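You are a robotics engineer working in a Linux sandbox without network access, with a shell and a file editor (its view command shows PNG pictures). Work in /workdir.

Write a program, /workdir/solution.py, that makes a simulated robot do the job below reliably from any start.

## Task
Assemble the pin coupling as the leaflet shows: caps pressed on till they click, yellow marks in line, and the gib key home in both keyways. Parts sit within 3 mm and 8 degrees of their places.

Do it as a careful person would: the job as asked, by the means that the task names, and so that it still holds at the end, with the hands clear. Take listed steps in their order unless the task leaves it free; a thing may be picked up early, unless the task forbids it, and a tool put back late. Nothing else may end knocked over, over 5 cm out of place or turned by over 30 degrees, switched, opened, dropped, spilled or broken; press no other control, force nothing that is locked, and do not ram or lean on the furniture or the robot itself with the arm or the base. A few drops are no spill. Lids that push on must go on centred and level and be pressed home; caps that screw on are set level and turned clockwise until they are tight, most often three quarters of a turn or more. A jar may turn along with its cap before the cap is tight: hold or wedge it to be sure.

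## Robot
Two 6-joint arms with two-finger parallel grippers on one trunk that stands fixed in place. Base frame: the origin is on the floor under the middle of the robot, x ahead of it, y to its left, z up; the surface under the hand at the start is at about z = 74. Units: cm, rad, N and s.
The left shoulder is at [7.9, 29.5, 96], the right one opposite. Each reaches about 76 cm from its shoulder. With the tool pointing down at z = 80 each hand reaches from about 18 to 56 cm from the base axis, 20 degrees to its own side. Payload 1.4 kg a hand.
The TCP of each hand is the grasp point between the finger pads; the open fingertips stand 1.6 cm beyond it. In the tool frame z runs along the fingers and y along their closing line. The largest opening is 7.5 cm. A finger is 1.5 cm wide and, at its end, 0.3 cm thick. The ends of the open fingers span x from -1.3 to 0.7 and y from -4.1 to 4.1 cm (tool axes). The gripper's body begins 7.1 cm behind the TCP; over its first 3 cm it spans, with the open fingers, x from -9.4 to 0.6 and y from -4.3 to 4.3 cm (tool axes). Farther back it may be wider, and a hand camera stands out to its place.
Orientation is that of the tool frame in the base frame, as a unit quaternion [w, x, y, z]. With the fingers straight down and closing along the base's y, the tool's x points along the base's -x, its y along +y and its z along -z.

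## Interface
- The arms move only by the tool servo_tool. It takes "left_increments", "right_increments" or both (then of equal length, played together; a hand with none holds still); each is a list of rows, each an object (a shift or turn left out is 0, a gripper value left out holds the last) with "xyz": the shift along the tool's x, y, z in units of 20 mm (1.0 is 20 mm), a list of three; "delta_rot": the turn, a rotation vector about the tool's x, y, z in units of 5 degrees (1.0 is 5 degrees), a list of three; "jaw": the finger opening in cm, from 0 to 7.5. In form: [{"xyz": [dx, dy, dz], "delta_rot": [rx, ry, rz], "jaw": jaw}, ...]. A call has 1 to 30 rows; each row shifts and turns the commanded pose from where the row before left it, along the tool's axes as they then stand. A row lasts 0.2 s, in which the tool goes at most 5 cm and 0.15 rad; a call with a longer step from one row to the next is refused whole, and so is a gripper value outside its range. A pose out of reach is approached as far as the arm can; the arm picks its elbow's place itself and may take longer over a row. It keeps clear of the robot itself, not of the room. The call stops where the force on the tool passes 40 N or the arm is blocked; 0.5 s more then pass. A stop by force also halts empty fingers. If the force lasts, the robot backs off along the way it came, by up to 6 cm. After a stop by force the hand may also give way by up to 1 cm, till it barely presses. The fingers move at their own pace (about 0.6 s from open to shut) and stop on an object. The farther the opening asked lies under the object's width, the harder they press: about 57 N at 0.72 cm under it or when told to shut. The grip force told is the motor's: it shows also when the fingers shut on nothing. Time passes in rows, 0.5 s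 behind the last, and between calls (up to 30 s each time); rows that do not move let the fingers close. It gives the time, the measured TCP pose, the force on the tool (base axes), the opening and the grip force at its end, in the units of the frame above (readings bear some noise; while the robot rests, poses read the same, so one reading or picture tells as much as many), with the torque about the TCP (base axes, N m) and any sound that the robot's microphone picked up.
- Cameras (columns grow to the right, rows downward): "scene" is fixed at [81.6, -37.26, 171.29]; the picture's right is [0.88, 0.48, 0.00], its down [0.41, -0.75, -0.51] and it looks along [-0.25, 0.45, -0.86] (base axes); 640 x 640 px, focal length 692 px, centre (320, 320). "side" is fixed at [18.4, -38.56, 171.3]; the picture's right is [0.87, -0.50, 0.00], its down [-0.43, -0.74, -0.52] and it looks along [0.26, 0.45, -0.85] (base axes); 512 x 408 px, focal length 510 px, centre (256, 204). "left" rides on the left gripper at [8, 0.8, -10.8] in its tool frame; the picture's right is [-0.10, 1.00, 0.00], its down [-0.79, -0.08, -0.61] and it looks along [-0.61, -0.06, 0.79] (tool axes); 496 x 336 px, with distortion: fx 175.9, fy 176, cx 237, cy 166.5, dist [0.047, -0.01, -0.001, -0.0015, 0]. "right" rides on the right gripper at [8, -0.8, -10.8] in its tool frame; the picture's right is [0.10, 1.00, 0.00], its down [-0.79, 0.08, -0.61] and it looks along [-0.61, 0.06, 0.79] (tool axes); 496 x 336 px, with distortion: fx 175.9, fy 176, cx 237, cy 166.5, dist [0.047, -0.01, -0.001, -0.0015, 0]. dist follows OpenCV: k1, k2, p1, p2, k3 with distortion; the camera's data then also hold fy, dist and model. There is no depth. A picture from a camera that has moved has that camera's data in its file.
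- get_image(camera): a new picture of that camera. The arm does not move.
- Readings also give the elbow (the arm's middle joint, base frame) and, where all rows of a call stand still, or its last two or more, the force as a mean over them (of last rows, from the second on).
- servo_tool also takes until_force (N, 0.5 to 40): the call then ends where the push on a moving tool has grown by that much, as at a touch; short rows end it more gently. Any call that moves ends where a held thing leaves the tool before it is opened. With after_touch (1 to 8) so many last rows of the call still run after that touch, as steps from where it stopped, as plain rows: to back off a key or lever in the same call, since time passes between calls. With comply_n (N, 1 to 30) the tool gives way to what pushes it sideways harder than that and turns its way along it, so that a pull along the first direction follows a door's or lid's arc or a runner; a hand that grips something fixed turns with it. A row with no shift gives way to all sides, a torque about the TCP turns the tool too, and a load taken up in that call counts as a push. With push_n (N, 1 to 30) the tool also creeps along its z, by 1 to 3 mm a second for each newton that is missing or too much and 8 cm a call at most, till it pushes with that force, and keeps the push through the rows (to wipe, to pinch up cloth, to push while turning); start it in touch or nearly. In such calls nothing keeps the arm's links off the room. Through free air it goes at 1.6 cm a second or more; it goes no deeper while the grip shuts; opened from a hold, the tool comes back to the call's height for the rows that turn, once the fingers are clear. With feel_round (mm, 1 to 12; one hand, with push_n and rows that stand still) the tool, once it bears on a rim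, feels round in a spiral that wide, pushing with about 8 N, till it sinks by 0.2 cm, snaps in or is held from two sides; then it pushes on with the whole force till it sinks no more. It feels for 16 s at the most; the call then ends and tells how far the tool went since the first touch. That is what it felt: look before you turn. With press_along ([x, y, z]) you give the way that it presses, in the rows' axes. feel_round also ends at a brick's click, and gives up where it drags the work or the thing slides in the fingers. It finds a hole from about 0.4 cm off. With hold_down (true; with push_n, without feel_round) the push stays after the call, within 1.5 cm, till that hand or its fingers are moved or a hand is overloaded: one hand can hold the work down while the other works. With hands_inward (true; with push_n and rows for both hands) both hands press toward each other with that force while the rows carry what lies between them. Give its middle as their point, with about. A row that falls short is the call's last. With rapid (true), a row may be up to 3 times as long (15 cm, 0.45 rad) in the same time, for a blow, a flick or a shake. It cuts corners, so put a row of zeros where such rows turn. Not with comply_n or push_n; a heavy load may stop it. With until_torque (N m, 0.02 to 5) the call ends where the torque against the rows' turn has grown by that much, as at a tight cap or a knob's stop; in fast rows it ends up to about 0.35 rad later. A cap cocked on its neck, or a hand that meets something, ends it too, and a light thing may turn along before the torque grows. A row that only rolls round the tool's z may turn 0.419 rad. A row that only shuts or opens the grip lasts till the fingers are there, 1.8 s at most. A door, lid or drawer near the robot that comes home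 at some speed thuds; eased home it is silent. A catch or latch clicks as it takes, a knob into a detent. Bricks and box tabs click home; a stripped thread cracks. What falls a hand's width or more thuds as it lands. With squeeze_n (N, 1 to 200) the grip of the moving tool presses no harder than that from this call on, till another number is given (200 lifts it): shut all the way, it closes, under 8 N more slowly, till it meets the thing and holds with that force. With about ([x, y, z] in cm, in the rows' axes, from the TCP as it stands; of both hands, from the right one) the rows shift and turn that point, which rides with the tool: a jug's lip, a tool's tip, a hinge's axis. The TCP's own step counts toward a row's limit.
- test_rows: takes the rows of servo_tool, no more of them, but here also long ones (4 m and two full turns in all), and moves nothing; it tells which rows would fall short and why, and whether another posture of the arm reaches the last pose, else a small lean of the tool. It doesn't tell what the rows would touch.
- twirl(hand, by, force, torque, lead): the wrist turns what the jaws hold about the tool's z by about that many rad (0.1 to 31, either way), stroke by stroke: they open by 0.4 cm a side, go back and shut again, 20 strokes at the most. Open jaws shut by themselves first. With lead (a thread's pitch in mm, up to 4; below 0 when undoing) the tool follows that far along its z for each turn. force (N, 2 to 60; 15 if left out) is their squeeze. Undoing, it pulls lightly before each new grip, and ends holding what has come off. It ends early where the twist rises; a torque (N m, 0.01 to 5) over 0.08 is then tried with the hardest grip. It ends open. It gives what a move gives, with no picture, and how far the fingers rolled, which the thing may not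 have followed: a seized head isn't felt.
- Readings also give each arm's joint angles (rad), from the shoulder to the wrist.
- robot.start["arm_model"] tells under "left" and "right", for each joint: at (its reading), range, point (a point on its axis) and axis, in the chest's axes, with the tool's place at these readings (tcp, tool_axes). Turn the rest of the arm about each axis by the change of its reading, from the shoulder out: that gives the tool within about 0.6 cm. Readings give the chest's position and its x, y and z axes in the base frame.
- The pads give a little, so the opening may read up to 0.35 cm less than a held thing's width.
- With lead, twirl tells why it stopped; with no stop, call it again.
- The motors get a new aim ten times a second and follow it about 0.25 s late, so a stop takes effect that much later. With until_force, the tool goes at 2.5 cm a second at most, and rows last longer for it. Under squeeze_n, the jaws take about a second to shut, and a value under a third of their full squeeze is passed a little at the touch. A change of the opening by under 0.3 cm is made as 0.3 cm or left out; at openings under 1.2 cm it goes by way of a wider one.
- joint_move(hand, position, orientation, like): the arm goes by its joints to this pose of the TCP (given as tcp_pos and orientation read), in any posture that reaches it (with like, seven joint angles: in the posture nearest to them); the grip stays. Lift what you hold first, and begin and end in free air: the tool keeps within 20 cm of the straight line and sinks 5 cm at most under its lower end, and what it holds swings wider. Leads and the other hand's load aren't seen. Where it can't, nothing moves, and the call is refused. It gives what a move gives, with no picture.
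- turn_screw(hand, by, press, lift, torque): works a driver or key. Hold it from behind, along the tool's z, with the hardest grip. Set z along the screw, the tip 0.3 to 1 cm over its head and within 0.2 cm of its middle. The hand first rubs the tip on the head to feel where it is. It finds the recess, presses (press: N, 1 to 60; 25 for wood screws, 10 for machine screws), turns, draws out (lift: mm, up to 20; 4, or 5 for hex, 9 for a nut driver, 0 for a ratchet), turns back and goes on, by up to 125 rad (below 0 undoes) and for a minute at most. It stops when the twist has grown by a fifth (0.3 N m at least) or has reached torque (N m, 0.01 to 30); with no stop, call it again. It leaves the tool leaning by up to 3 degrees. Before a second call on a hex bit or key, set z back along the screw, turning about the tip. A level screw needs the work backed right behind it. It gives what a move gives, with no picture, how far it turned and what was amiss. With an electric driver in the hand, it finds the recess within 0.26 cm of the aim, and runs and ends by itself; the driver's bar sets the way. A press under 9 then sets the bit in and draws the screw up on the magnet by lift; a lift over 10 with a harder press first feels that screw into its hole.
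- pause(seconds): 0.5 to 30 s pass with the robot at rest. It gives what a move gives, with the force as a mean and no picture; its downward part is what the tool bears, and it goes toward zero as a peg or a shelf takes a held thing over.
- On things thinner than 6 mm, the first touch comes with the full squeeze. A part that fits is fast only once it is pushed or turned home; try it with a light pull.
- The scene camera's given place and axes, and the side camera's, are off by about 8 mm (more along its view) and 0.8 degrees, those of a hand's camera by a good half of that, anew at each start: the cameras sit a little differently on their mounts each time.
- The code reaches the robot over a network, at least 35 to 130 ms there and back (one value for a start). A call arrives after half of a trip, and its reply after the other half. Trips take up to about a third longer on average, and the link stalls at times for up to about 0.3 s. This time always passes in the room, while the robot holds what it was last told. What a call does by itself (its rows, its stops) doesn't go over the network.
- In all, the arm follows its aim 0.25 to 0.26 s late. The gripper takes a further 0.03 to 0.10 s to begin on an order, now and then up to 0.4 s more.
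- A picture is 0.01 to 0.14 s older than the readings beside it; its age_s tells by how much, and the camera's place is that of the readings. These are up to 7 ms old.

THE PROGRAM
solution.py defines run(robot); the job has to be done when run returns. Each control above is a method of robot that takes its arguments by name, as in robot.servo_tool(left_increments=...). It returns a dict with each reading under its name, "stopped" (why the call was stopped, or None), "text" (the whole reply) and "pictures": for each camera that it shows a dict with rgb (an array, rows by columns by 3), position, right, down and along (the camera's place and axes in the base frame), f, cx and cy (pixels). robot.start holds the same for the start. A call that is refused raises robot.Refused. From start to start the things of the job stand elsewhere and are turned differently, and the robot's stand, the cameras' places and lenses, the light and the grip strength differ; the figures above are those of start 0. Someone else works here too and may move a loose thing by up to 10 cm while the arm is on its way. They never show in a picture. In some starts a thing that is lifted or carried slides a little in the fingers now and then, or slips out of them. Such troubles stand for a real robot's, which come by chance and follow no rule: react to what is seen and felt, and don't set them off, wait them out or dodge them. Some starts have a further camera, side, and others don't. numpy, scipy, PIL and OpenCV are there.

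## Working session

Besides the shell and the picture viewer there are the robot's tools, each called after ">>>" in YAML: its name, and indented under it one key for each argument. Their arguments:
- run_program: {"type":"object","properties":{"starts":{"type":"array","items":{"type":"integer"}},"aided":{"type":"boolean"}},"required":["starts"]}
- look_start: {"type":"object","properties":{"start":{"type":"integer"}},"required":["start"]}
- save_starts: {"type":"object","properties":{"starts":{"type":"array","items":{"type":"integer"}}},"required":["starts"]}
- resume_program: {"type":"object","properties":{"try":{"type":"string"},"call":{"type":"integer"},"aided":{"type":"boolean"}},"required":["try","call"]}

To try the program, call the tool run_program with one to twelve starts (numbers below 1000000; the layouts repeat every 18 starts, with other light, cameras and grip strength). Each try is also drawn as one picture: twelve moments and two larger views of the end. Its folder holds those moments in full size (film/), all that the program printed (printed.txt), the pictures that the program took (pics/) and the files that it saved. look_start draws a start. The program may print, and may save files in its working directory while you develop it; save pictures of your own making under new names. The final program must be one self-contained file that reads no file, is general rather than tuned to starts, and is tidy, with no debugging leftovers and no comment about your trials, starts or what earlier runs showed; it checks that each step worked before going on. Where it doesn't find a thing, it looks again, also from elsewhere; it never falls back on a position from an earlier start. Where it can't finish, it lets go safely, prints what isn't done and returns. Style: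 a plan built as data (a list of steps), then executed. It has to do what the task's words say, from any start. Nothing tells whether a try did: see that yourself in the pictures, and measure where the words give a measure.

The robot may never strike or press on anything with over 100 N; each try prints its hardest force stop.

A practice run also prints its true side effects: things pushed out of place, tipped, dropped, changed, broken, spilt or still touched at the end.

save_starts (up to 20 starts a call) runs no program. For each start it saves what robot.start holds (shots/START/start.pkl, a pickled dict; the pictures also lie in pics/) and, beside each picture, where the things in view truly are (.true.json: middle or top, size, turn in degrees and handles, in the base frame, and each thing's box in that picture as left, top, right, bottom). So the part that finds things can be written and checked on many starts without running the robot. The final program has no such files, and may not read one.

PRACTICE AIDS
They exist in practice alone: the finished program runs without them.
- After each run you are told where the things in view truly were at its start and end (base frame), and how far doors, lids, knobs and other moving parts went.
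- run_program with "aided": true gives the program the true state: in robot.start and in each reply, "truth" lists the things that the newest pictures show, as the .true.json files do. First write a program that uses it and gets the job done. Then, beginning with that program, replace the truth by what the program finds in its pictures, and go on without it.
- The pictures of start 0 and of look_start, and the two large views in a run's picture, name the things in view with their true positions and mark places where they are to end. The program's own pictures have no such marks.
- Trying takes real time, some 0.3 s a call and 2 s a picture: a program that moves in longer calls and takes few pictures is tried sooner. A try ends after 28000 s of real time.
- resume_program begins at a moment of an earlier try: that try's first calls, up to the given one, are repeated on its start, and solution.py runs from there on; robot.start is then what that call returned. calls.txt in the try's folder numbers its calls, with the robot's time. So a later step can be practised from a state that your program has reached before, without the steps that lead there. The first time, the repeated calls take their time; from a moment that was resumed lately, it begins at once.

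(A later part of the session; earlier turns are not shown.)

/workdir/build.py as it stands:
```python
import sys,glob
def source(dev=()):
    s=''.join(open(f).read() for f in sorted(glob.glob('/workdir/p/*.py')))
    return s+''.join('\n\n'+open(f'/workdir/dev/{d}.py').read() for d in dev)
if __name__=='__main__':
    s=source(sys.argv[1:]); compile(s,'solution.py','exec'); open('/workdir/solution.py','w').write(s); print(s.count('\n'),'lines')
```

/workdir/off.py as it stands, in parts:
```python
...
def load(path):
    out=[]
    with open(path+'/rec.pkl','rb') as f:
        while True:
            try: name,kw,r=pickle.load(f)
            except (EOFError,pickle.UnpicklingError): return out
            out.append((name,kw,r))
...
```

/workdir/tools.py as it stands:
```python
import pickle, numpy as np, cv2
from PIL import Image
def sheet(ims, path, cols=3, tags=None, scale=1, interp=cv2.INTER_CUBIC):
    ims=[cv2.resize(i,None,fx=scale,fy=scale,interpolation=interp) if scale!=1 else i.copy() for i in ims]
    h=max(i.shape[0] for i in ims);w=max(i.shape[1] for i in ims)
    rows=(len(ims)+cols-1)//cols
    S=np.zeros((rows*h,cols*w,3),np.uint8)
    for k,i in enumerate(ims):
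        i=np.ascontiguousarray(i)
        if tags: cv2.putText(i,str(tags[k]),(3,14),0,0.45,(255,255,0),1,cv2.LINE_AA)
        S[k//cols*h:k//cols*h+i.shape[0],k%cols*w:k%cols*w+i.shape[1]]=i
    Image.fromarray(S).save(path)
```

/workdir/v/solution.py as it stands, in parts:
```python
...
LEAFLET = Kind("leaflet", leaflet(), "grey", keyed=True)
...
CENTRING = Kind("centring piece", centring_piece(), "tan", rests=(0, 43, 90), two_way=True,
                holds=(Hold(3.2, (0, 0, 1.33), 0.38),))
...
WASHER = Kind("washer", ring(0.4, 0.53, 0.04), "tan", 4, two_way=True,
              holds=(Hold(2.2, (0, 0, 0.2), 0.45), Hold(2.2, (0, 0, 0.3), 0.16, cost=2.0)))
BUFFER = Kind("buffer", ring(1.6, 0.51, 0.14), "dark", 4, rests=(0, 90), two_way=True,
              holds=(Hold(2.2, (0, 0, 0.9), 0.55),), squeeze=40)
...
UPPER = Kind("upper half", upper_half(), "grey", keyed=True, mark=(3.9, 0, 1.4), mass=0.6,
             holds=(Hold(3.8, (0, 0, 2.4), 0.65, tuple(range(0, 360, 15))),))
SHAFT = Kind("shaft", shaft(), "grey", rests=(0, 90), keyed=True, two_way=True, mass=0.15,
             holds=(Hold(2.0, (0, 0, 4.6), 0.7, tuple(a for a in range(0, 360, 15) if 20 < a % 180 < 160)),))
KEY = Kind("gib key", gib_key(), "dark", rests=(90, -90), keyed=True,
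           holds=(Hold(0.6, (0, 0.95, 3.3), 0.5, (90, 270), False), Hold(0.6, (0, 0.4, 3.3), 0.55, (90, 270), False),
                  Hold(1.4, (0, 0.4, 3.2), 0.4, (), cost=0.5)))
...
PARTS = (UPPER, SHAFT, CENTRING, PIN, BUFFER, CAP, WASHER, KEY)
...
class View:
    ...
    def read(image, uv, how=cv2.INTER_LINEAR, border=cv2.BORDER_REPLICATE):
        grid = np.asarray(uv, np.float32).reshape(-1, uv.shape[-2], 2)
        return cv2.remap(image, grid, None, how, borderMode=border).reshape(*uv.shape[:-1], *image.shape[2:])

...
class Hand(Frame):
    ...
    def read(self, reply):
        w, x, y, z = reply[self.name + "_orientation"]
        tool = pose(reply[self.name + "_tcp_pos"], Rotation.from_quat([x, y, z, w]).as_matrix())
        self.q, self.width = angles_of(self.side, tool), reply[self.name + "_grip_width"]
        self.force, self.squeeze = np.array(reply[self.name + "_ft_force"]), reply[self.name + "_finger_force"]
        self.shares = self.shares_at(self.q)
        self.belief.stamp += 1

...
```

```bash
cd /workdir && cat p/88_work.py p/90_plan.py dev/log.py dev/goon.py dev/rec.py; cat t38.py
```

```text
# ---------------------------------------------------------------- taking parts and putting them in

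TOUCH_FORCE = 10.0
LINED_UP = 0.05       # how far beside its seat a part may stand before it is pushed in
HOME = 0.3            # and how far over it when it is in


def centred(kind, grip):
    """A part's pose in the tool frame once the pads have squared and centred it."""
    R = turn(np.cross(grip[:3, 2], unit(grip[:3, 2] * (1, 0, 1)))) @ grip[:3, :3]
    if kind is KEY:
        R = turn(np.cross(R[:, 0], np.sign(R[1, 0]) * Y)) @ R
    return pose(carry(grip, kind.pinch) * (1, 0, 1) - R @ kind.pinch, R)


class Worker:
    def __init__(self, robot):
        self.scene = Scene(robot)
        self.motion = Motion(robot, self.scene)
        self.lookout = Lookout(self.scene, self.motion)

    # ---- taking

    def confirm(self, hand, thing):
        """Looks at a part that the hand has come to, and at what stands round it."""
        scene = self.scene
        near = [other for other in scene.near(thing.middle, 9) if other.state == "loose"]
        view = scene.look(hand.name, thing, *near)
        search = Search(scene, [view])
        if not thing.turn_known:
            search.find_turn(thing)
        if thing not in view.seen or search.worth(thing)[0] < GOOD_MERIT:
            scene.forget(thing)
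            self.lookout.look_again(view)
            raise Trouble(f"the {thing.kind.name} isn't where it was")
        return view

    def pick(self, thing, stance):
        hand, kind, motion = stance.hand, thing.kind, self.motion
        height = clearing(kind, thing.depth)
        motion.travel(hand, hover_of(hand, stance.tool(thing.T), height), jaw=max(stance.opening, kind.width + 2))
        known = thing.turn_known
        self.confirm(hand, thing)
        if not known:
            return
        motion.line(hand, hover_of(hand, stance.tool(thing.T), height - 0.8), jaw=stance.opening)
        self.confirm(hand, thing)
        motion.line(hand, shifted(stance.tool(thing.T), 0.3 * Z), step=0.6, until_force=TOUCH_FORCE + 5)
        for _ in range(3):
            self.scene.look(hand.name, thing)
            if norm((hand.T - stance.tool(thing.T))[:3, 3]) < 0.13:
                break
            motion.line(hand, stance.tool(thing.T))
        motion.jaw(hand, 0, squeeze_n=kind.squeeze)
        if not hand.grips(kind):
            motion.jaw(hand, stance.opening)
            motion.line(hand, hover_of(hand, hand.T, height))
            self.scene.forget(thing)
            raise Trouble(f"the fingers missed the {kind.name}")
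        thing.rebase(stance.variant)
        spin = deg(math.sqrt(thing.doubt(hand)[5, 5])) if kind is not KEY else 0.5
        grip = centred(kind, inv(hand.T) @ thing.T)
        thing.reset(grip, spread_of(0.02, 0.02, 0.02, 0.3, 0.3, spin + 0.5), hand)
        hand.held, thing.state = thing, "held"
        hand.allow_slip(0.08, 1.5)
        motion.line(hand, shifted(hand.T, (thing.depth + 0.4) * Z), step=0.6)
        motion.line(hand, raised(hand, hand.T, hand.T[2, 3] + 2))
        self.scene.look(hand.name, thing)

    # ---- putting in

    def observe(self, hand, seat, thing):
        """Looks at a part and its seat with both hands' cameras."""
        if hand.held:
            hand.allow_slip(0.015, 0.3)
        wanted = [seat.parent] * bool(seat.parent) + [thing]
        watchers = [hand, self.motion.other(hand)] if seat.depth else [hand]
        return [self.scene.look(watcher.name, *wanted) for watcher in watchers]

    def offset(self, thing, seat):
        """Where a part's foot stands in its seat's frame."""
        return carry(inv(seat.T), thing.T[:3, 3])

    def line_up(self, hand, seat, tool):
        """Comes down to just over the seat, looking after each step."""
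        for height in (1.0, 0.6, 0.45, 0.35, 0.3, 0.3) if seat.depth else (0.8,):
            self.motion.line(hand, tool(seat.depth + height))
            self.observe(hand, seat, hand.held)
            if height < 1 and norm(self.offset(hand.held, seat)[:2]) < LINED_UP:
                break

    def push_in(self, hand, seat, tool, force):
        """Pushes the part down, and feels round if it stands on a rim. Returns whether it is in."""
        thing = hand.held
        self.motion.line(hand, tool(-0.1 - force / 20), step=0.25, until_force=force)
        hand.allow_slip(0.05, 1)
        self.observe(hand, seat, thing)
        if self.offset(thing, seat)[2] > HOME and seat.depth:
            self.motion.press(hand, force, feel_round=3)
            hand.allow_slip(0.05, 1)
            self.observe(hand, seat, thing)
        return self.offset(thing, seat)[2] < HOME or not seat.depth

    def put(self, hand, seat, force):
        thing, motion = hand.held, self.motion
        stances = (Planner(self.scene, thing, daring).put(hand, thing.local, seat) for daring in (0, 0.1, 0.2))
        stance = next(filter(None, stances), None)
        if not stance:
            raise Trouble(f"no room to put the {thing.kind.name} in")

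        def tool(height):
            return seat.T @ pose(height * Z) @ stance.variant @ inv(thing.local)

        motion.travel(hand, hover_of(hand, tool(0), clearing(thing.kind, seat.depth)))
        if seat.depth:
            self.lookout.watch(hand, tool(seat.depth))
        self.observe(hand, seat, thing)
        for _ in range(3):
            self.line_up(hand, seat, tool)
            if self.push_in(hand, seat, tool, force):
                return self.let_go(hand, seat, stance)
            motion.line(hand, shifted(hand.T, (seat.depth + 1 - self.offset(thing, seat)[2]) * Z), step=0.6)
        raise Trouble(f"the {thing.kind.name} doesn't go in")

    def let_go(self, hand, seat, stance):
        """Opens the fingers, lifts them clear and looks whether the part has stayed."""
        thing, motion = hand.held, self.motion
        spin = azimuth((inv(seat.T) @ thing.T)[:3, 0])
        hand.held, thing.state, thing.depth = None, "loose", seat.depth
        motion.jaw(hand, stance.opening)
        wobble, shift = thing.kind.wobble, 0.03 if seat.depth else 0.3
        thing.reset(seat.local @ pose(R=turn(spin * Z)), spread_of(shift, shift, 0.08, wobble, wobble, 2), seat.parent)
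        if seat.parent and seat.parent.kind is PIN:
            seat.parent.loosen(spread_of(0.01, 0.01, 0, PIN.wobble, PIN.wobble, 0))
        motion.line(hand, shifted(hand.T, 1.0 * Z), step=0.5)
        motion.line(hand, hover_of(hand, hand.T, clearing(thing.kind, seat.depth) - 1), step=0.8)
        views = self.observe(hand, seat, thing)
        return Search(self.scene, views).worth(thing)

    def set_down(self, hand):
        """Stands the held part where there is room for it."""
        planner = Planner(self.scene, hand.held)
        for rest in planner.rests():
            if planner.put(hand, hand.held.local, rest):
                return self.put(hand, rest, TOUCH_FORCE)
        raise Trouble(f"no place for the {hand.held.kind.name}")

    # ---- whole steps

    def choose(self, kind, seat):
        """The loose part of a kind that is easiest to bring to a seat, and its route."""
        parts = [thing for thing in self.scene.all(kind) if thing.state == "loose"]
        parts.sort(key=lambda thing: (thing.merit < FAIR_MERIT, not is_upright(thing.T), norm(thing.middle - seat.T[:3, 3])))
        for daring in (0, 0.1):
            for thing in parts:
                route = Planner(self.scene, thing, daring).route(seat)
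                if route:
                    return thing, route
        return None, None

    def fit_part(self, kind, seat, force):
        """Brings a part of a kind into a seat and returns it."""
        searches = 0
        for _ in range(6):
            thing, route = self.choose(kind, seat)
            if not thing:
                if searches == 2:
                    break
                self.lookout.survey(swing=(0.0, 0.5)[searches])
                searches += 1
                continue
            _, stance, to = route
            try:
                self.pick(thing, stance)
                if stance.hand.held:
                    self.put(stance.hand, to, force if to is seat else TOUCH_FORCE)
                    if to is seat:
                        thing.state = "seated"
                        return thing
            except Trouble as trouble:
                print(trouble)
                if stance.hand.held:
                    self.set_down(stance.hand)
        raise Trouble(f"no {kind.name} could be put in")


# ---------------------------------------------------------------- the plan

@dataclass
class Step:
    name: str
    kind: Kind
    on: str          # the step whose part carries it
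    at: tuple        # its place in that part's frame
    depth: float     # how far it goes in
    force: float = TOUCH_FORCE


def build_plan(base):
    """The leaflet's steps. Of four like places the ones farthest from the robot come first."""
    places = list(enumerate(sorted(PIN_PLACES, key=lambda at: -carry(base.T, (*at, 0))[0]), 1))
    return [Step("centring piece", CENTRING, "lower half", (0, 0, FLANGE_TOP - 0.6), 0.6),
            *[Step(f"pin {i}", PIN, "lower half", (*at, FLANGE_TOP - 1.2), 1.2) for i, at in places],
            *[Step(f"washer {i}", WASHER, f"pin {i}", (0, 0, 1.8), 2.7) for i, _ in places],
            *[Step(f"buffer {i}", BUFFER, f"pin {i}", (0, 0, 2.2), 2.3) for i, _ in places],
            *[Step(f"cap {i}", CAP, f"pin {i}", (0, 0, 3.8), 0.7, 25) for i, _ in places],
            Step("upper half", UPPER, "lower half", (0, 0, FLANGE_TOP + 1.0), 2.4),
            Step("shaft", SHAFT, "upper half", (0, 0, 0.6), 2.8),
            Step("gib key", KEY, "upper half", (0, 1.0, HUB_TOP - 2.5), 2.5)]


def work(robot):
    worker = Worker(robot)
    worker.lookout.first_look()
    worker.lookout.survey()
    base = worker.scene.all(BASE)[0]
    done = {"lower half": base}
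    for step in build_plan(base):
        done[step.name] = worker.fit_part(step.kind, Seat(done[step.on], pose(step.at), step.depth), step.force)
        print("done:", step.name)
    for hand in worker.scene.hands.values():
        worker.motion.park(hand)


def run(robot):
    work(robot)
LOG = open("log.txt", "a") if "OFFLINE" not in globals() else sys.stdout
DEV = {}
def log(*a):
    r = DEV["robot"]
    print(f"[{r.n} {r.clock:.0f}s]", *a, file=LOG, flush=True)
def _wrap(cls, name, before=None, after=None):
    f = getattr(cls, name)
    def g(self, *a, **k):
        if before: before(self, *a, **k)
        r = f(self, *a, **k)
        if after: after(self, r, *a, **k)
        return r
    setattr(cls, name, g)
def _sig(t, o): return np.sqrt(np.diag(t.doubt(o)))[:3] * 10
_wrap(Worker, "pick", before=lambda s, t, st: log("PICK", t.kind.name, t.T[:3, 3], st.hand.name, "tilt", round(deg(tilt_of(st.tool(t.T)))), "head", round(deg(azimuth(st.tool(t.T)[:3, 1])) - 90), "open", round(st.opening, 2), "cost", round(st.cost, 1)),
      after=lambda s, r, t, st: log(" picked w", st.hand.width, "F", st.hand.squeeze, "grip err mm/deg", twist_of(inv(st.grip) @ t.local) * ([10] * 3 + [57.3] * 3) if st.hand.held else None))
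_wrap(Worker, "put", before=lambda s, h, seat, *a: log("PUT", h.held.kind.name, seat.T[:3, 3], seat.depth), after=lambda s, r, *a: log(" put ->", np.array(r)))
_wrap(Worker, "confirm", after=lambda s, v, h, t: log("  confirm", t.T[:3, 3], "rate", round(v.seen[t].rate, 2), "sur", round(v.seen[t].surprise, 1), "sig", _sig(t, h)))
def _obs(s, views, h, seat, t):
    o = inv(seat.T) @ t.T
    log("  obs off", seat.T[:3, :3] @ o[:3, 3] * 10, "lean", round(deg(angle_between(o[:3, 2], Z)), 1), ("yaw %.1f" % deg(azimuth(o[:3, 0]))) * t.kind.keyed, "sig", _sig(t, seat.parent),
        " | ".join(" ".join(f"{x.kind.name[:3]}:{f.rate:.2f}/{f.surprise:.0f}" for x, f in v.seen.items() if x in (t, seat.parent) or x.kind is BASE) for v in views))
_wrap(Worker, "observe", after=_obs)
def _call(s, _, h, rows, **k):
    r = s.reply
    extra = [l for l in r["text"].split("\n") if not l.split(":")[0].strip() in r and l.strip() and "joints allow" not in l]
    new = {k: v for k, v in r.items() if k not in DEV["robot"].start and k != "stopped" and "allow" not in k}
    if r["stopped"] or extra or new: log("   STOP", str(r["stopped"])[:260].replace("the force on the tool changed by as much as was asked; the commanded pose now lies on the row's line, as far along as the tool got", "force"), "F", h.force, [e[:200] for e in extra[:4] if e != r["stopped"]], new)
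_wrap(Motion, "call", after=_call)
_wrap(Lookout, "watch", after=lambda s, r, h, T: log("  watch from", s.motion.other(h).camera.T[:3, 3] - T[:3, 3], "tilt", round(deg(tilt_of(T))), "head", round(deg(azimuth(T[:3, 1])) - 90)))
def _things(s, r, *a, **k): log("SEARCHED", [(t.kind.name[:6], t.T[:2, 3].round().astype(int).tolist(), round(float(t.merit), 1)) for t in s.scene.things if t.state != "seated"])
_wrap(Lookout, "search", after=_things)
_wrap(Lookout, "look_again", after=_things)
_wrap(Scene, "forget", before=lambda s, t: log("   forget", t.kind.name, t.T[:3, 3]))
_wrap(Scene, "has_slipped", after=lambda s, r, v, h: r and log("   SLIP", h.held.kind.name))
_init = Trouble.__init__
Trouble.__init__ = lambda s, *a: (_init(s, *a), log("   TROUBLE", *a))[0]
_plan = build_plan
build_plan = lambda base: _plan(base)[:STEPS] if "STEPS" in globals() else _plan(base)
_run = run
def run(robot):
    DEV["robot"] = robot = Recorder(robot) if "OFFLINE" not in globals() else robot
    try:
        _run(robot)
    except Exception as e:
        if type(e).__name__ == "End": raise
        log(traceback.format_exc()); print("EXC", repr(e))
def work(robot):
    worker = Worker(robot)
    worker.lookout.first_look()
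    worker.lookout.survey()
    base = worker.scene.all(BASE)[0]
    done = {"lower half": base}; failed = []
    for step in build_plan(base):
        try:
            log("STEP", step.name)
            if step.on not in done or (step.kind.name in failed): continue
            done[step.name] = worker.fit_part(step.kind, Seat(done[step.on], pose(step.at), step.depth), step.force)
        except Exception as e:
            if type(e).__name__ == "End": raise
            log("FAILED", step.name, traceback.format_exc() if not isinstance(e, Trouble) else e); failed.append(step.kind.name)
            for h in worker.scene.hands.values():
                if h.held:
                    worker.scene.forget(h.held); h.held = None; worker.motion.jaw(h, 5)
    print("failed:", failed)
    for hand in worker.scene.hands.values():
        worker.motion.park(hand)
import pickle, time, traceback, sys
np.set_printoptions(precision=2, suppress=True, linewidth=200)
class Recorder:
    def __init__(s, robot):
        s.robot, s.Refused, s.start, s.f = robot, robot.Refused, robot.start, open("rec.pkl", "wb")
        s.n, s.clock = 0, 0
        s.put("start", {}, robot.start)
    def put(s, name, kw, r):
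        r = dict(r)
        s.clock = r.get("clock", s.clock)
        if r.get("pictures"):
            r["pictures"] = {c: {**p, "rgb": cv2.imencode(".png", p["rgb"], [cv2.IMWRITE_PNG_COMPRESSION, 1])[1]} for c, p in r["pictures"].items()}
        pickle.dump((name, kw, r), s.f); s.f.flush()
    def __getattr__(s, name):
        def call(**kw):
            s.n += 1
            try:
                r = getattr(s.robot, name)(**kw)
            except s.Refused as e:
                s.put(name, kw, {"refused": str(e)}); raise
            s.put(name, kw, r)
            return r
        return call
"keyway scores against the truth"
exec(open('/workdir/off.py').read())
import glob,os
if not os.path.exists('v/shafts.pkl'):
    out=[]
    for p in sorted(glob.glob('runs/0*/snap.pkl')):
        for s in snaps(p[:-9]):
            tr=[x for x in s['truth'] or [] if x['name']=='keywayed shaft' and x['tilt']<5]
            for t in s['things']:
                if t['kind']=='shaft' and t['fit'] and tr and s['camera'] in SIDES and norm(t['T'][:3,3]-s['T'][:3,3])<36 and norm(carry(t['T'],(0,0,3.1))-tr[0]['centre'])<3:
                    b=[x for x in s['things'] if x['kind']=='lower half'][0]['T']
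                    out.append((p[5:-9],s,t,tr[0]['yaw']+deg(azimuth(-b[:3,0]))))
    pickle.dump(out,open('v/shafts.pkl','wb'))
PLAIN=Shape().drum(1.0,0,6.2,(0.08,0.08))
def turn_scores(view,T,blockers):
    plain=view.outline(PLAIN,T,blockers,0.7); scores=[]
    top=plain.points[:,2]>6.1
    if top.sum()<8: return np.zeros(90)
    def each(line):
        (x,y),f=line.normals.T,view.read(view.field(0),line.uv)
        return f[:,0]*(x*x-y*y)+f[:,1]*2*x*y
    rim=each(plain)
    for a in np.radians(np.arange(0,360,4)):
        line=view.outline(KEYWAY,T@pose(R=turn(a*Z)),blockers,0.8); s=0
        if len(line.uv):
            own=((cdist(line.uv,plain.uv)>1.5)|(abs(line.normals@plain.normals.T)<.8)).all(1)
            s=(each(line)-K0)@(own*np.where(line.points[:,2]>6.19,1,KL))*.8
        gap=top&(plain.points[:,:2]@(-math.sin(a),math.cos(a))>.86*np.hypot(*plain.points[:,:2].T)/.9)
        scores.append(s+KG*(rim[top].mean()-rim[gap]).sum()*.7)
    return np.array(scores)
K0,KL,KG=map(float,sys.argv[1:4]); res=[]
for p,s,t,yaw in pickle.load(open('v/shafts.pkl','rb')):
    v=view_of(s); T=t['fit'][0]; bl=v.before(SHAFT.shape,T,[x for x in v.placed+v.hands if not np.allclose(x[1],t['T'])])
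    sc=turn_scores(v,T,bl); i=sc.argmax(); e=deg(wrap(azimuth(T[:3,1])+rad(4*i)-rad(yaw)))
    far=abs(wrap(np.radians(4*(np.arange(90)-i))))>rad(25)
    face=deg(wrap(rad(yaw)-azimuth(v.eye-T[:3,3])))
    res.append((p,s['n'],t['state'],round(norm(carry(T,(0,0,6))-v.eye)),round(face),round(e),round(sc[i],1),round(sc[i]-sc[far].max(),1)))
for lo,hi in((0,22),(22,40)):
    r=[x for x in res if lo<=x[3]<hi]; ok=[x for x in r if abs(x[5])<12]; print(lo,len(r),'ok',len(ok),'err',np.std([x[5] for x in ok]).round(1),'margins ok',np.percentile([x[7] for x in ok],[10,50]),'bad',sorted([x[7] for x in r if abs(x[5])>=12])[-6:])
if len(sys.argv)>4:
    for x in res:
        if x[3]<22: print(*x,end=' | ')
```

```bash
cd /workdir && cat off.py && cat rp.py && cat t9.py && cat t10.py && for a in ".25 .3 1" ".25 .1 1" ".3 .15 2" ".2 .15 1.5"; do echo $a; python3 t38.py $a; done
```

```text
import sys,pickle,json,time
sys.path.insert(0,'/workdir')
from build import source
from tools import sheet
exec(compile(source(),'solution.py','exec'))
open('/workdir/v/solution.py','w').write(source())
np.set_printoptions(precision=2,suppress=True,linewidth=200)
def draw(view,placed,S=2,box=None,flip=False,blockers=None,colour=(0,255,0)):
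    im=(255*(view.rgb/255.)**0.7).astype(np.uint8)
    x0,y0,x1,y1=box or (0,0,*view.size)
    x0,y0=max(int(x0),0),max(int(y0),0)
    im=np.ascontiguousarray(im[y0:int(y1),x0:int(x1)])
    if S>20: S=S/max(im.shape[:2])
    im=cv2.resize(im,None,fx=S,fy=S,interpolation=cv2.INTER_CUBIC)
    for sh,T in placed:
        if not(sh.rims or sh.lines): continue
        l=view.outline(sh,T,view.before(sh,T,[x for x in (blockers or placed) if x[0] is not sh or not np.allclose(x[1],T)]),max(1.0,5/S))
        for u in l.uv: cv2.circle(im,tuple((((u-[x0,y0]+0.5)*S-0.5)*16).astype(int).tolist()),10,colour,-1,cv2.LINE_AA,4)
    return im[::-1,::-1] if flip else im
def around(view,p,r):
    u=view.pixels(np.array(p,float)); k=view.scale(np.array(p,float))*r
    return (u[0]-k,u[1]-k,u[0]+k,u[1]+k)
class R: pass
NAMES={'drive pin':PIN,'brass pin washer':WASHER,'rubber buffer':BUFFER,'keywayed shaft':SHAFT,'gib key':KEY,'centring piece':CENTRING,'upper coupling half':UPPER}
def truth_of(i):
    out=[]
    for c in ('scene','side','left','right'):
        try: T=json.load(open(f'/workdir/shots/{i}/pics/000_{c}.true.json'))['things']
        except FileNotFoundError: continue
        for t in T:
            if not any(o['name']==t['name'] and o['centre']==t['centre'] for o in out): out.append(t)
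    return out
def report(S,truth):
    txt=[];worst=0
    pairs=[(min(S.all(NAMES.get(t['name'],CAP)),key=lambda x:norm(x.middle-t['centre'])).middle,t['centre']) for t in truth if S.all(NAMES.get(t['name'],CAP))]
    pairs=np.array([p for p in pairs if norm(p[0]-p[1])<3]); M=np.eye(4)
    if len(pairs)>2:
        for _ in range(3):
            a,b=pairs[:,0,:2],pairs[:,1,:2]; w=1/(0.1+norm(carry(M,pairs[:,0])[:,:2]-b,axis=1)**2); ca,cb=w@a/w.sum(),w@b/w.sum()
            an=math.atan2(w@((a-ca)[:,0]*(b-cb)[:,1]-(a-ca)[:,1]*(b-cb)[:,0]),w@((a-ca)*(b-cb)).sum(1))
            M=pose(np.r_[cb,0])@pose(R=turn(an*Z))@pose(-np.r_[ca,0])
    truth=[{**t,'centre':carry(inv(M),t['centre']).round(2),'yaw':t['yaw']-deg(azimuth(M[:3,0]))} for t in truth]
    for t in truth:
        k=NAMES.get(t['name'],CAP); c=[x for x in S.all(k)]
        if not c: txt.append(f"no {k.name}"); continue
        x=min(c,key=lambda x:norm(x.middle-t['centre'])); d=norm(x.middle-t['centre']); tilt=deg(angle_between(x.T[:3,2],Z))
        if d>1.2: txt.append(f"miss {k.name} {t['centre']} tilt {t['tilt']}"); continue
        worst=max(worst,d)
        if abs(tilt-t['tilt'])>8 and not(k.two_way and abs(180-tilt-t['tilt'])<8): txt.append(f"tilt {k.name} {tilt:.0f} vs {t['tilt']}")
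        if k in(UPPER,KEY) or (k is SHAFT and x.turn_known):
            e=deg(wrap(azimuth(x.T[:3,1])-rad(t['yaw'])))
            if abs(e)>4: txt.append(f"yaw {k.name} {e:.0f}")
    lack={k.name:k.count-len(S.all(k)) for k in FIXTURES+PARTS+(LEAFLET,) if len(S.all(k))!=k.count}
    return f"worst {worst:.2f} lack {lack} {txt} low {[(t.kind.name,round(float(t.merit),2)) for t in S.things if t.merit<1.3]}"
def load(path):
    out=[]
    with open(path+'/rec.pkl','rb') as f:
        while True:
            try: name,kw,r=pickle.load(f)
            except (EOFError,pickle.UnpicklingError): return out
            out.append((name,kw,r))
def unpack(r):
    r=dict(r)
    if r.get('pictures'): r['pictures']={c:{**p,'rgb':cv2.imdecode(p['rgb'],cv2.IMREAD_COLOR)} for c,p in r['pictures'].items()}
    return r
class Fake:
    "kinematic stand-in: rows are followed exactly; pictures are the start's"
    class Refused(Exception): pass
    def __init__(s,start):
        s.start=start; s.r={k:v for k,v in start.items() if k!='pictures'}; s.T={}
        for n in SIDES:
            w,x,y,z=start[n+'_orientation']; s.T[n]=pose(start[n+'_tcp_pos'],Rotation.from_quat([x,y,z,w]).as_matrix())
    def get_image(s,camera): return {'pictures':{camera:s.start['pictures'][camera]}}
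    def servo_tool(s,**kw):
        for n in SIDES:
            for row in kw.get(n+'_increments',[]):
                d=np.r_[np.array(row.get('xyz',[0,0,0]))*2,np.radians(np.array(row.get('delta_rot',[0,0,0]))*5)]
                assert norm(d[:3])<5 and norm(d[3:])<.15,d
                s.T[n]=s.T[n]@twist(d); s.r['clock']+=.2
                if 'jaw' in row: s.r[n+'_grip_width']=row['jaw']
            x,y,z,w=Rotation.from_matrix(s.T[n][:3,:3]).as_quat(); s.r[n+'_orientation']=[w,x,y,z]; s.r[n+'_tcp_pos']=s.T[n][:3,3].tolist()
        s.r['clock']+=.5
        return dict(s.r)
KINDS={k.name:k for k in FIXTURES+PARTS+(LEAFLET,)}
def snaps(path): return pickle.load(open(path+'/snap.pkl','rb'))
def view_of(s):
    f=R(); f.T=s['T']; v=View({**s['picture'],'rgb':cv2.imdecode(s['picture']['rgb'],cv2.IMREAD_COLOR)},f); v.table_colour=s['colour']
    v.placed=[(KINDS[t['kind']].shape,t['T']) for t in s['things']]
    v.hands=[(gripper(round(h['width'],2)),h['T']) for h in s['hands'].values()]
    return v
def crop(s,p=None,r=3,S=320,outline=True):
    v=view_of(s)
    if p is None: p=[carry(t['T'],KINDS[t['kind']].shape.middle) for t in s['things'] if t['wanted']][-1]
    return draw(v,v.placed+v.hands if outline else [],S,around(v,p,r),flip=s['camera'] in SIDES)
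"replay(path) -> namespace of that run's own program; ns['go']() plays it"
import sys,pickle,io
import numpy as np,cv2
class End(Exception): pass
class Replay:
    class Refused(Exception): pass
    def __init__(s,path,upto=10**9):
        s.f=open(path+'/rec.pkl','rb'); s.n=0; s.clock=0; s.upto=upto; s.start=s.next('start',{}); s.n=0
    def next(s,want,kw):
        try: name,k,r=pickle.load(s.f)
        except (EOFError,pickle.UnpicklingError): raise End()
        s.n+=1
        if s.n>s.upto: raise End()
        if name!=want or (name=='get_image' and k!=kw): print('DIVERGED at',s.n,name,k if name=='get_image' else '',want); raise End()
        if 'refused' in r: raise s.Refused(r['refused'])
        r=dict(r); s.clock=r.get('clock',s.clock); s.kw=k
        if r.get('pictures'): r['pictures']={c:{**p,'rgb':cv2.imdecode(p['rgb'],cv2.IMREAD_COLOR)} for c,p in r['pictures'].items()}
        s.last=r
        return r
    def __getattr__(s,name): return lambda **kw: s.next(name,kw)
def replay(path,upto=10**9,quiet=True,src=None):
    ns={'OFFLINE':True,'__name__':'sol'}
    import types; m=types.ModuleType('sol'); m.__dict__.update(ns); sys.modules['sol']=m; ns=m.__dict__
    exec(compile(src or open(path+'/solution.py').read(),path+'/solution.py','exec'),ns)
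    if quiet: ns['LOG']=io.StringIO(); ns['print']=lambda *a,**k:None
    rob=ns['ROBOT']=Replay(path,upto)
    def go():
        try: ns['run'](rob)
        except End: pass
    ns['go']=go
    return ns
def snapshots(path,upto=10**9):
    "what each look had: picture, camera pose, things, hands"
    ns=replay(path,upto); out=[]; look=ns['Scene'].look; rob=ns['ROBOT']
    def hook(S,camera,*wanted,**k):
        before={id(t):t.T.copy() for t in S.things}
        v=look(S,camera,*wanted,**k); p=dict(rob.last['pictures'][camera]); p['rgb']=cv2.imencode('.png',p['rgb'])[1]
        out.append(dict(n=rob.n,camera=camera,picture=p,T=v.frame.T.copy(),colour=v.table_colour,truth=rob.last.get('truth'),
            things=[dict(kind=t.kind.name,T=t.T.copy(),before=before.get(id(t)),state=t.state,wanted=t in wanted,id=id(t),doubt=t.doubt(v.frame),fit=(v.seen[t].seen,v.seen[t].rate,v.seen[t].surprise) if t in v.seen else None) for t in S.things],
            hands={n:dict(T=h.T.copy(),q=h.q.copy(),true_q=h.true_q.copy(),width=h.width,play=h.play.copy(),errors=h.errors.copy(),held=h.held and id(h.held),force=h.force) for n,h in S.hands.items()}))
        return v
    ns['Scene'].look=hook; ns['go']()
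    pickle.dump(out,open(path+'/snap.pkl','wb'))
if __name__=='__main__':
    for p in sys.argv[1:]: snapshots(p); print(p,'ok')
exec(open('/workdir/off.py').read())
def scene_of(i):
    "scene from the start pictures, with the truth's things"
    r=R(); r.start=pickle.load(open(f'/workdir/shots/{i}/start.pkl','rb')); S=Scene(r)
    try: ths=pickle.load(open(f'/workdir/v/layout{i}.pkl','rb'))
    except FileNotFoundError:
        views=[S.picture(c,r.start['pictures'][c]) for c in ('scene','side','left','right') if c in r.start['pictures']]
        Search(S,views).find_all()
        tr=truth_of(i)
        pairs=[(min(S.all(NAMES.get(t['name'],CAP)),key=lambda x:norm(x.middle-t['centre'])).middle,t['centre']) for t in tr if S.all(NAMES.get(t['name'],CAP))]
        pairs=np.array([p for p in pairs if norm(p[0]-p[1])<3]); a,b=pairs[:,0,:2],pairs[:,1,:2]; ca,cb=a.mean(0),b.mean(0)
        an=math.atan2(((a-ca)[:,0]*(b-cb)[:,1]-(a-ca)[:,1]*(b-cb)[:,0]).sum(),((a-ca)*(b-cb)).sum())
        M=pose(np.r_[cb,0])@pose(R=turn(an*Z))@pose(-np.r_[ca,0])
        ths=[(t.kind.name,M@t.T,t.depth) for t in S.things]
        for t in tr:
            k=NAMES.get(t['name'],CAP)
            if t['tilt']<10:
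                ths=[x for x in ths if not(x[0]==k.name and (k.count==1 or norm(carry(x[1],k.shape.middle)-t['centre'])<1.5))]
                Rr=turn(rad(t['yaw']-90)*Z); c=np.array(t['centre'])-Rr@k.shape.middle
                if k is KEY: c[2]=74.6
                if abs(c[2]-74)<.2: c[2]=74
                ths.append((k.name,pose(c,Rr),{KEY:1.4,WASHER:.5}.get(k,0)))
        pickle.dump(ths,open(f'/workdir/v/layout{i}.pkl','wb')); S=Scene(r)
    K={k.name:k for k in FIXTURES+PARTS+(LEAFLET,)}
    for n,T,d in ths: t=S.add(K[n],T,spread_of(.1,.1,.1,1,1,1)); t.depth=d; t.merit=2; t.turn_known=True
    y=S.all(BASE)[0].T[1,3]; S.ends=(y-60,y+60)
    return S
SEATS=[(CENTRING,[(0,0,4.6)],.6),(PIN,[(*p,3.8) for p in PIN_PLACES],1.4),(WASHER,[(*p,5.6) for p in PIN_PLACES],2.7),(BUFFER,[(*p,6.0) for p in PIN_PLACES],2.3),
 (CAP,[(*p,7.6) for p in PIN_PLACES],.7),(UPPER,[(0,0,6.2)],2.4),(SHAFT,[(0,0,6.8)],2.8),(KEY,[(0,1,7.1)],2.5)]
if __name__=='__main__':
  for i in map(int,sys.argv[1:]):
    S=scene_of(i); base=S.all(BASE)[0]; out=[]; t0=time.time()
    for k,places,depth in SEATS:
        o=[]
        for p in places:
            seat=Seat(base,pose(p),depth); c=[t for t in S.all(k) if t.state=='loose']
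            if not c: t=S.add(k,seat.T,spread_of(.1,.1,.1,1,1,1)); t.state='seated'; o.append('-'); continue
            t=c[0]; s=''; t1=time.time()
            for leg in range(3):
                pl=Planner(S,t); r=pl.route(seat)
                if not r: s+=f'NONE{t.T[:2,3].round().tolist()}'+('' if pl.picks(t.T,t.depth) else '!pick'); break
                cost,pick,to=r; put=pl.put(pick.hand,pick.grip,to)
                s+=f"{pick.hand.name[0].upper()}{deg(tilt_of(put.tool(to.T))):.0f}/{cost:.1f}"+('' if to is seat else '>')
                t.reset(to.T,spread_of(.1,.1,.1,1,1,1)); t.depth=to.depth
                if to is seat: break
            t.reset(seat.T,spread_of(.1,.1,.1,1,1,1)); t.state='seated'; o.append(s+(f'({time.time()-t1:.0f}s)' if time.time()-t1>2 else ''))
        out.append(k.name[:3]+' '+' '.join(o))
    print(i,round(time.time()-t0),' | '.join(out),flush=True)
"blind dry run: planning and travel only"
src=open('/workdir/t9.py').read().split("if __name__")[0]
exec(src)
import traceback
OFFLINE=True
V='-v' in sys.argv
class Dummy:
    class seen_t(dict):
        def __contains__(s,k): return True
        def __missing__(s,k): return Fit(k.T,k.T,0,0,1,0)
    def __init__(s): s.seen=Dummy.seen_t()
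def dry(i):
    S=scene_of(i); rob=Fake(S.robot.start); S.robot=rob; rob.n=0; rob.clock=0; rob.pics=0
    st=rob.servo_tool
    def servo(**kw):
        r=st(**kw); rob.n+=1; rob.clock=r['clock']; r['text']=''; r['stopped']=None
        for n,h in S.hands.items():
            if r[n+'_grip_width']==0:
                t=min(S.near(h.T[:3,3],6),key=lambda t:norm(carry(t.T,t.kind.pinch)-h.T[:3,3])); r[n+'_grip_width']=rob.r[n+'_grip_width']=t.kind.width
        return r
    rob.servo_tool=servo
    W=Worker.__new__(Worker); W.scene=S; W.motion=Motion(rob,S); W.lookout=Lookout(S,W.motion)
    def look(*a,**k): rob.pics+=1; return Dummy()
    S.look=look; Search.worth=lambda s,t:(2,1); Lookout.survey=lambda s,swing=0:None
    DEV['robot']=rob
    base=S.all(BASE)[0]; done={'lower half':base}; t0=time.time(); bad=[]
    for step in build_plan(base):
        seat=Seat(done[step.on],pose(step.at),step.depth)
        try: done[step.name]=W.fit_part(step.kind,seat,step.force)
        except Trouble as e:
            bad.append(f'{step.name}: {e}')
            for h in S.hands.values():
                if h.held: S.forget(h.held); h.held=None
            t=S.add(step.kind,seat.local,spread_of(.1,.1,.1,1,1,1),seat.parent); t.state='seated'; done[step.name]=t
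    print(i,'cpu',round(time.time()-t0),'sim',round(rob.clock),'calls',rob.n,'pics',rob.pics,bad,flush=True)
DEV={}
if V: exec(open('/workdir/dev/log.py').read())
for i in sys.argv[1:]:
    if i[0]!='-': dry(int(i))
.25 .3 1
0 75 ok 55 err 4.0 margins ok [1.4 4.9] bad [np.float64(2.6), np.float64(3.2), np.float64(3.8), np.float64(4.6), np.float64(4.7), np.float64(9.1)]
22 34 ok 4 err 4.4 margins ok [1.99 5.25] bad [np.float64(1.7), np.float64(2.6), np.float64(3.1), np.float64(3.3), np.float64(3.7), np.float64(4.2)]
.25 .1 1
0 75 ok 55 err 4.2 margins ok [0.6 4.8] bad [np.float64(1.6), np.float64(1.6), np.float64(2.0), np.float64(2.1), np.float64(2.4), np.float64(3.8)]
22 34 ok 5 err 6.5 margins ok [1.9 5. ] bad [np.float64(1.2), np.float64(1.5), np.float64(1.7), np.float64(1.8), np.float64(1.8), np.float64(2.0)]
.3 .15 2
0 75 ok 47 err 4.4 margins ok [1.72 6.  ] bad [np.float64(2.7), np.float64(3.0), np.float64(3.8), np.float64(3.9), np.float64(4.5), np.float64(5.6)]
22 34 ok 4 err 5.3 margins ok [3.46 7.35] bad [np.float64(2.9), np.float64(3.0), np.float64(3.0), np.float64(3.1), np.float64(3.3), np.float64(3.6)]
.2 .15 1.5
0 75 ok 48 err 4.4 margins ok [1.08 5.75] bad [np.float64(2.0), np.float64(2.3), np.float64(3.6), np.float64(3.7), np.float64(4.7), np.float64(5.0)]
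22 34 ok 4 err 5.3 margins ok [2.6  6.45] bad [np.float64(2.2), np.float64(2.3), np.float64(2.3), np.float64(2.8), np.float64(2.9), np.float64(3.6)]
```

```bash
cd /workdir && python3 - <<'E'
exec(open('/workdir/off.py').read().replace("exec(compile(source(),'solution.py','exec'))","import numpy as np,cv2\nFIXTURES=PARTS=();LEAFLET=type('a',(),{'name':1})\nPIN=WASHER=BUFFER=SHAFT=KEY=CENTRING=UPPER=0"))
import collections
c=collections.Counter()
for n in (9,13):
    for name,kw,r in load(f'runs/010_start{n}'):
        if 'heard' in r: c[name,repr(r['heard'])]+=1
        if name=='get_image': ks=list(r)
print(c); print(ks)
E
cat t22.py | head -30; ls runs | tr '\n' ' '; df -h /workdir | tail -1
```

```text
Counter({('servo_tool', "'snap'"): 3, ('servo_tool', "'thud'"): 1, ('servo_tool', "'thud, thud'"): 1})
['stopped', 'text', 'taken', 'truth', 'pictures']
exec(open('/workdir/off.py').read())
D=pickle.load(open('v/moves.pkl','rb'))
for run,a,b in (('start36',25,62),('start2',25,54),('start17',25,56)):
  print(run)
  for d in D:
    if d['run']==run and a<=d['i']<=b and d['arm']=='left':
        print(d['i'],d['rows'],'dcmd',d['c'][-1]-d['c'][0],'dq',d['q1']-d['q0'],'lag',d['c'][-1]-d['q1'],'xyz',(d['C1']-d['C0'])[:3,3]*10,(d['C1']-d['T1'])[:3,3]*10,'S'*d['odd'])
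002_start1 003_start0 004_start0 005_start0 005_start13 005_start16 005_start6 006_start16 007_start19 007_start22 007_start23 007_start24 007_start26 007_start28 007_start30 007_start31 007_start33 008_start0 008_start13 008_start16 008_start17 008_start2 008_start9 009_start0 009_start2 009_start9 010_start13 010_start16 010_start17 010_start2 010_start36 010_start39 010_start41 010_start43 010_start47 010_start50 010_start51 010_start9 /dev/vda        252G  5.0G   77G   7% /
```

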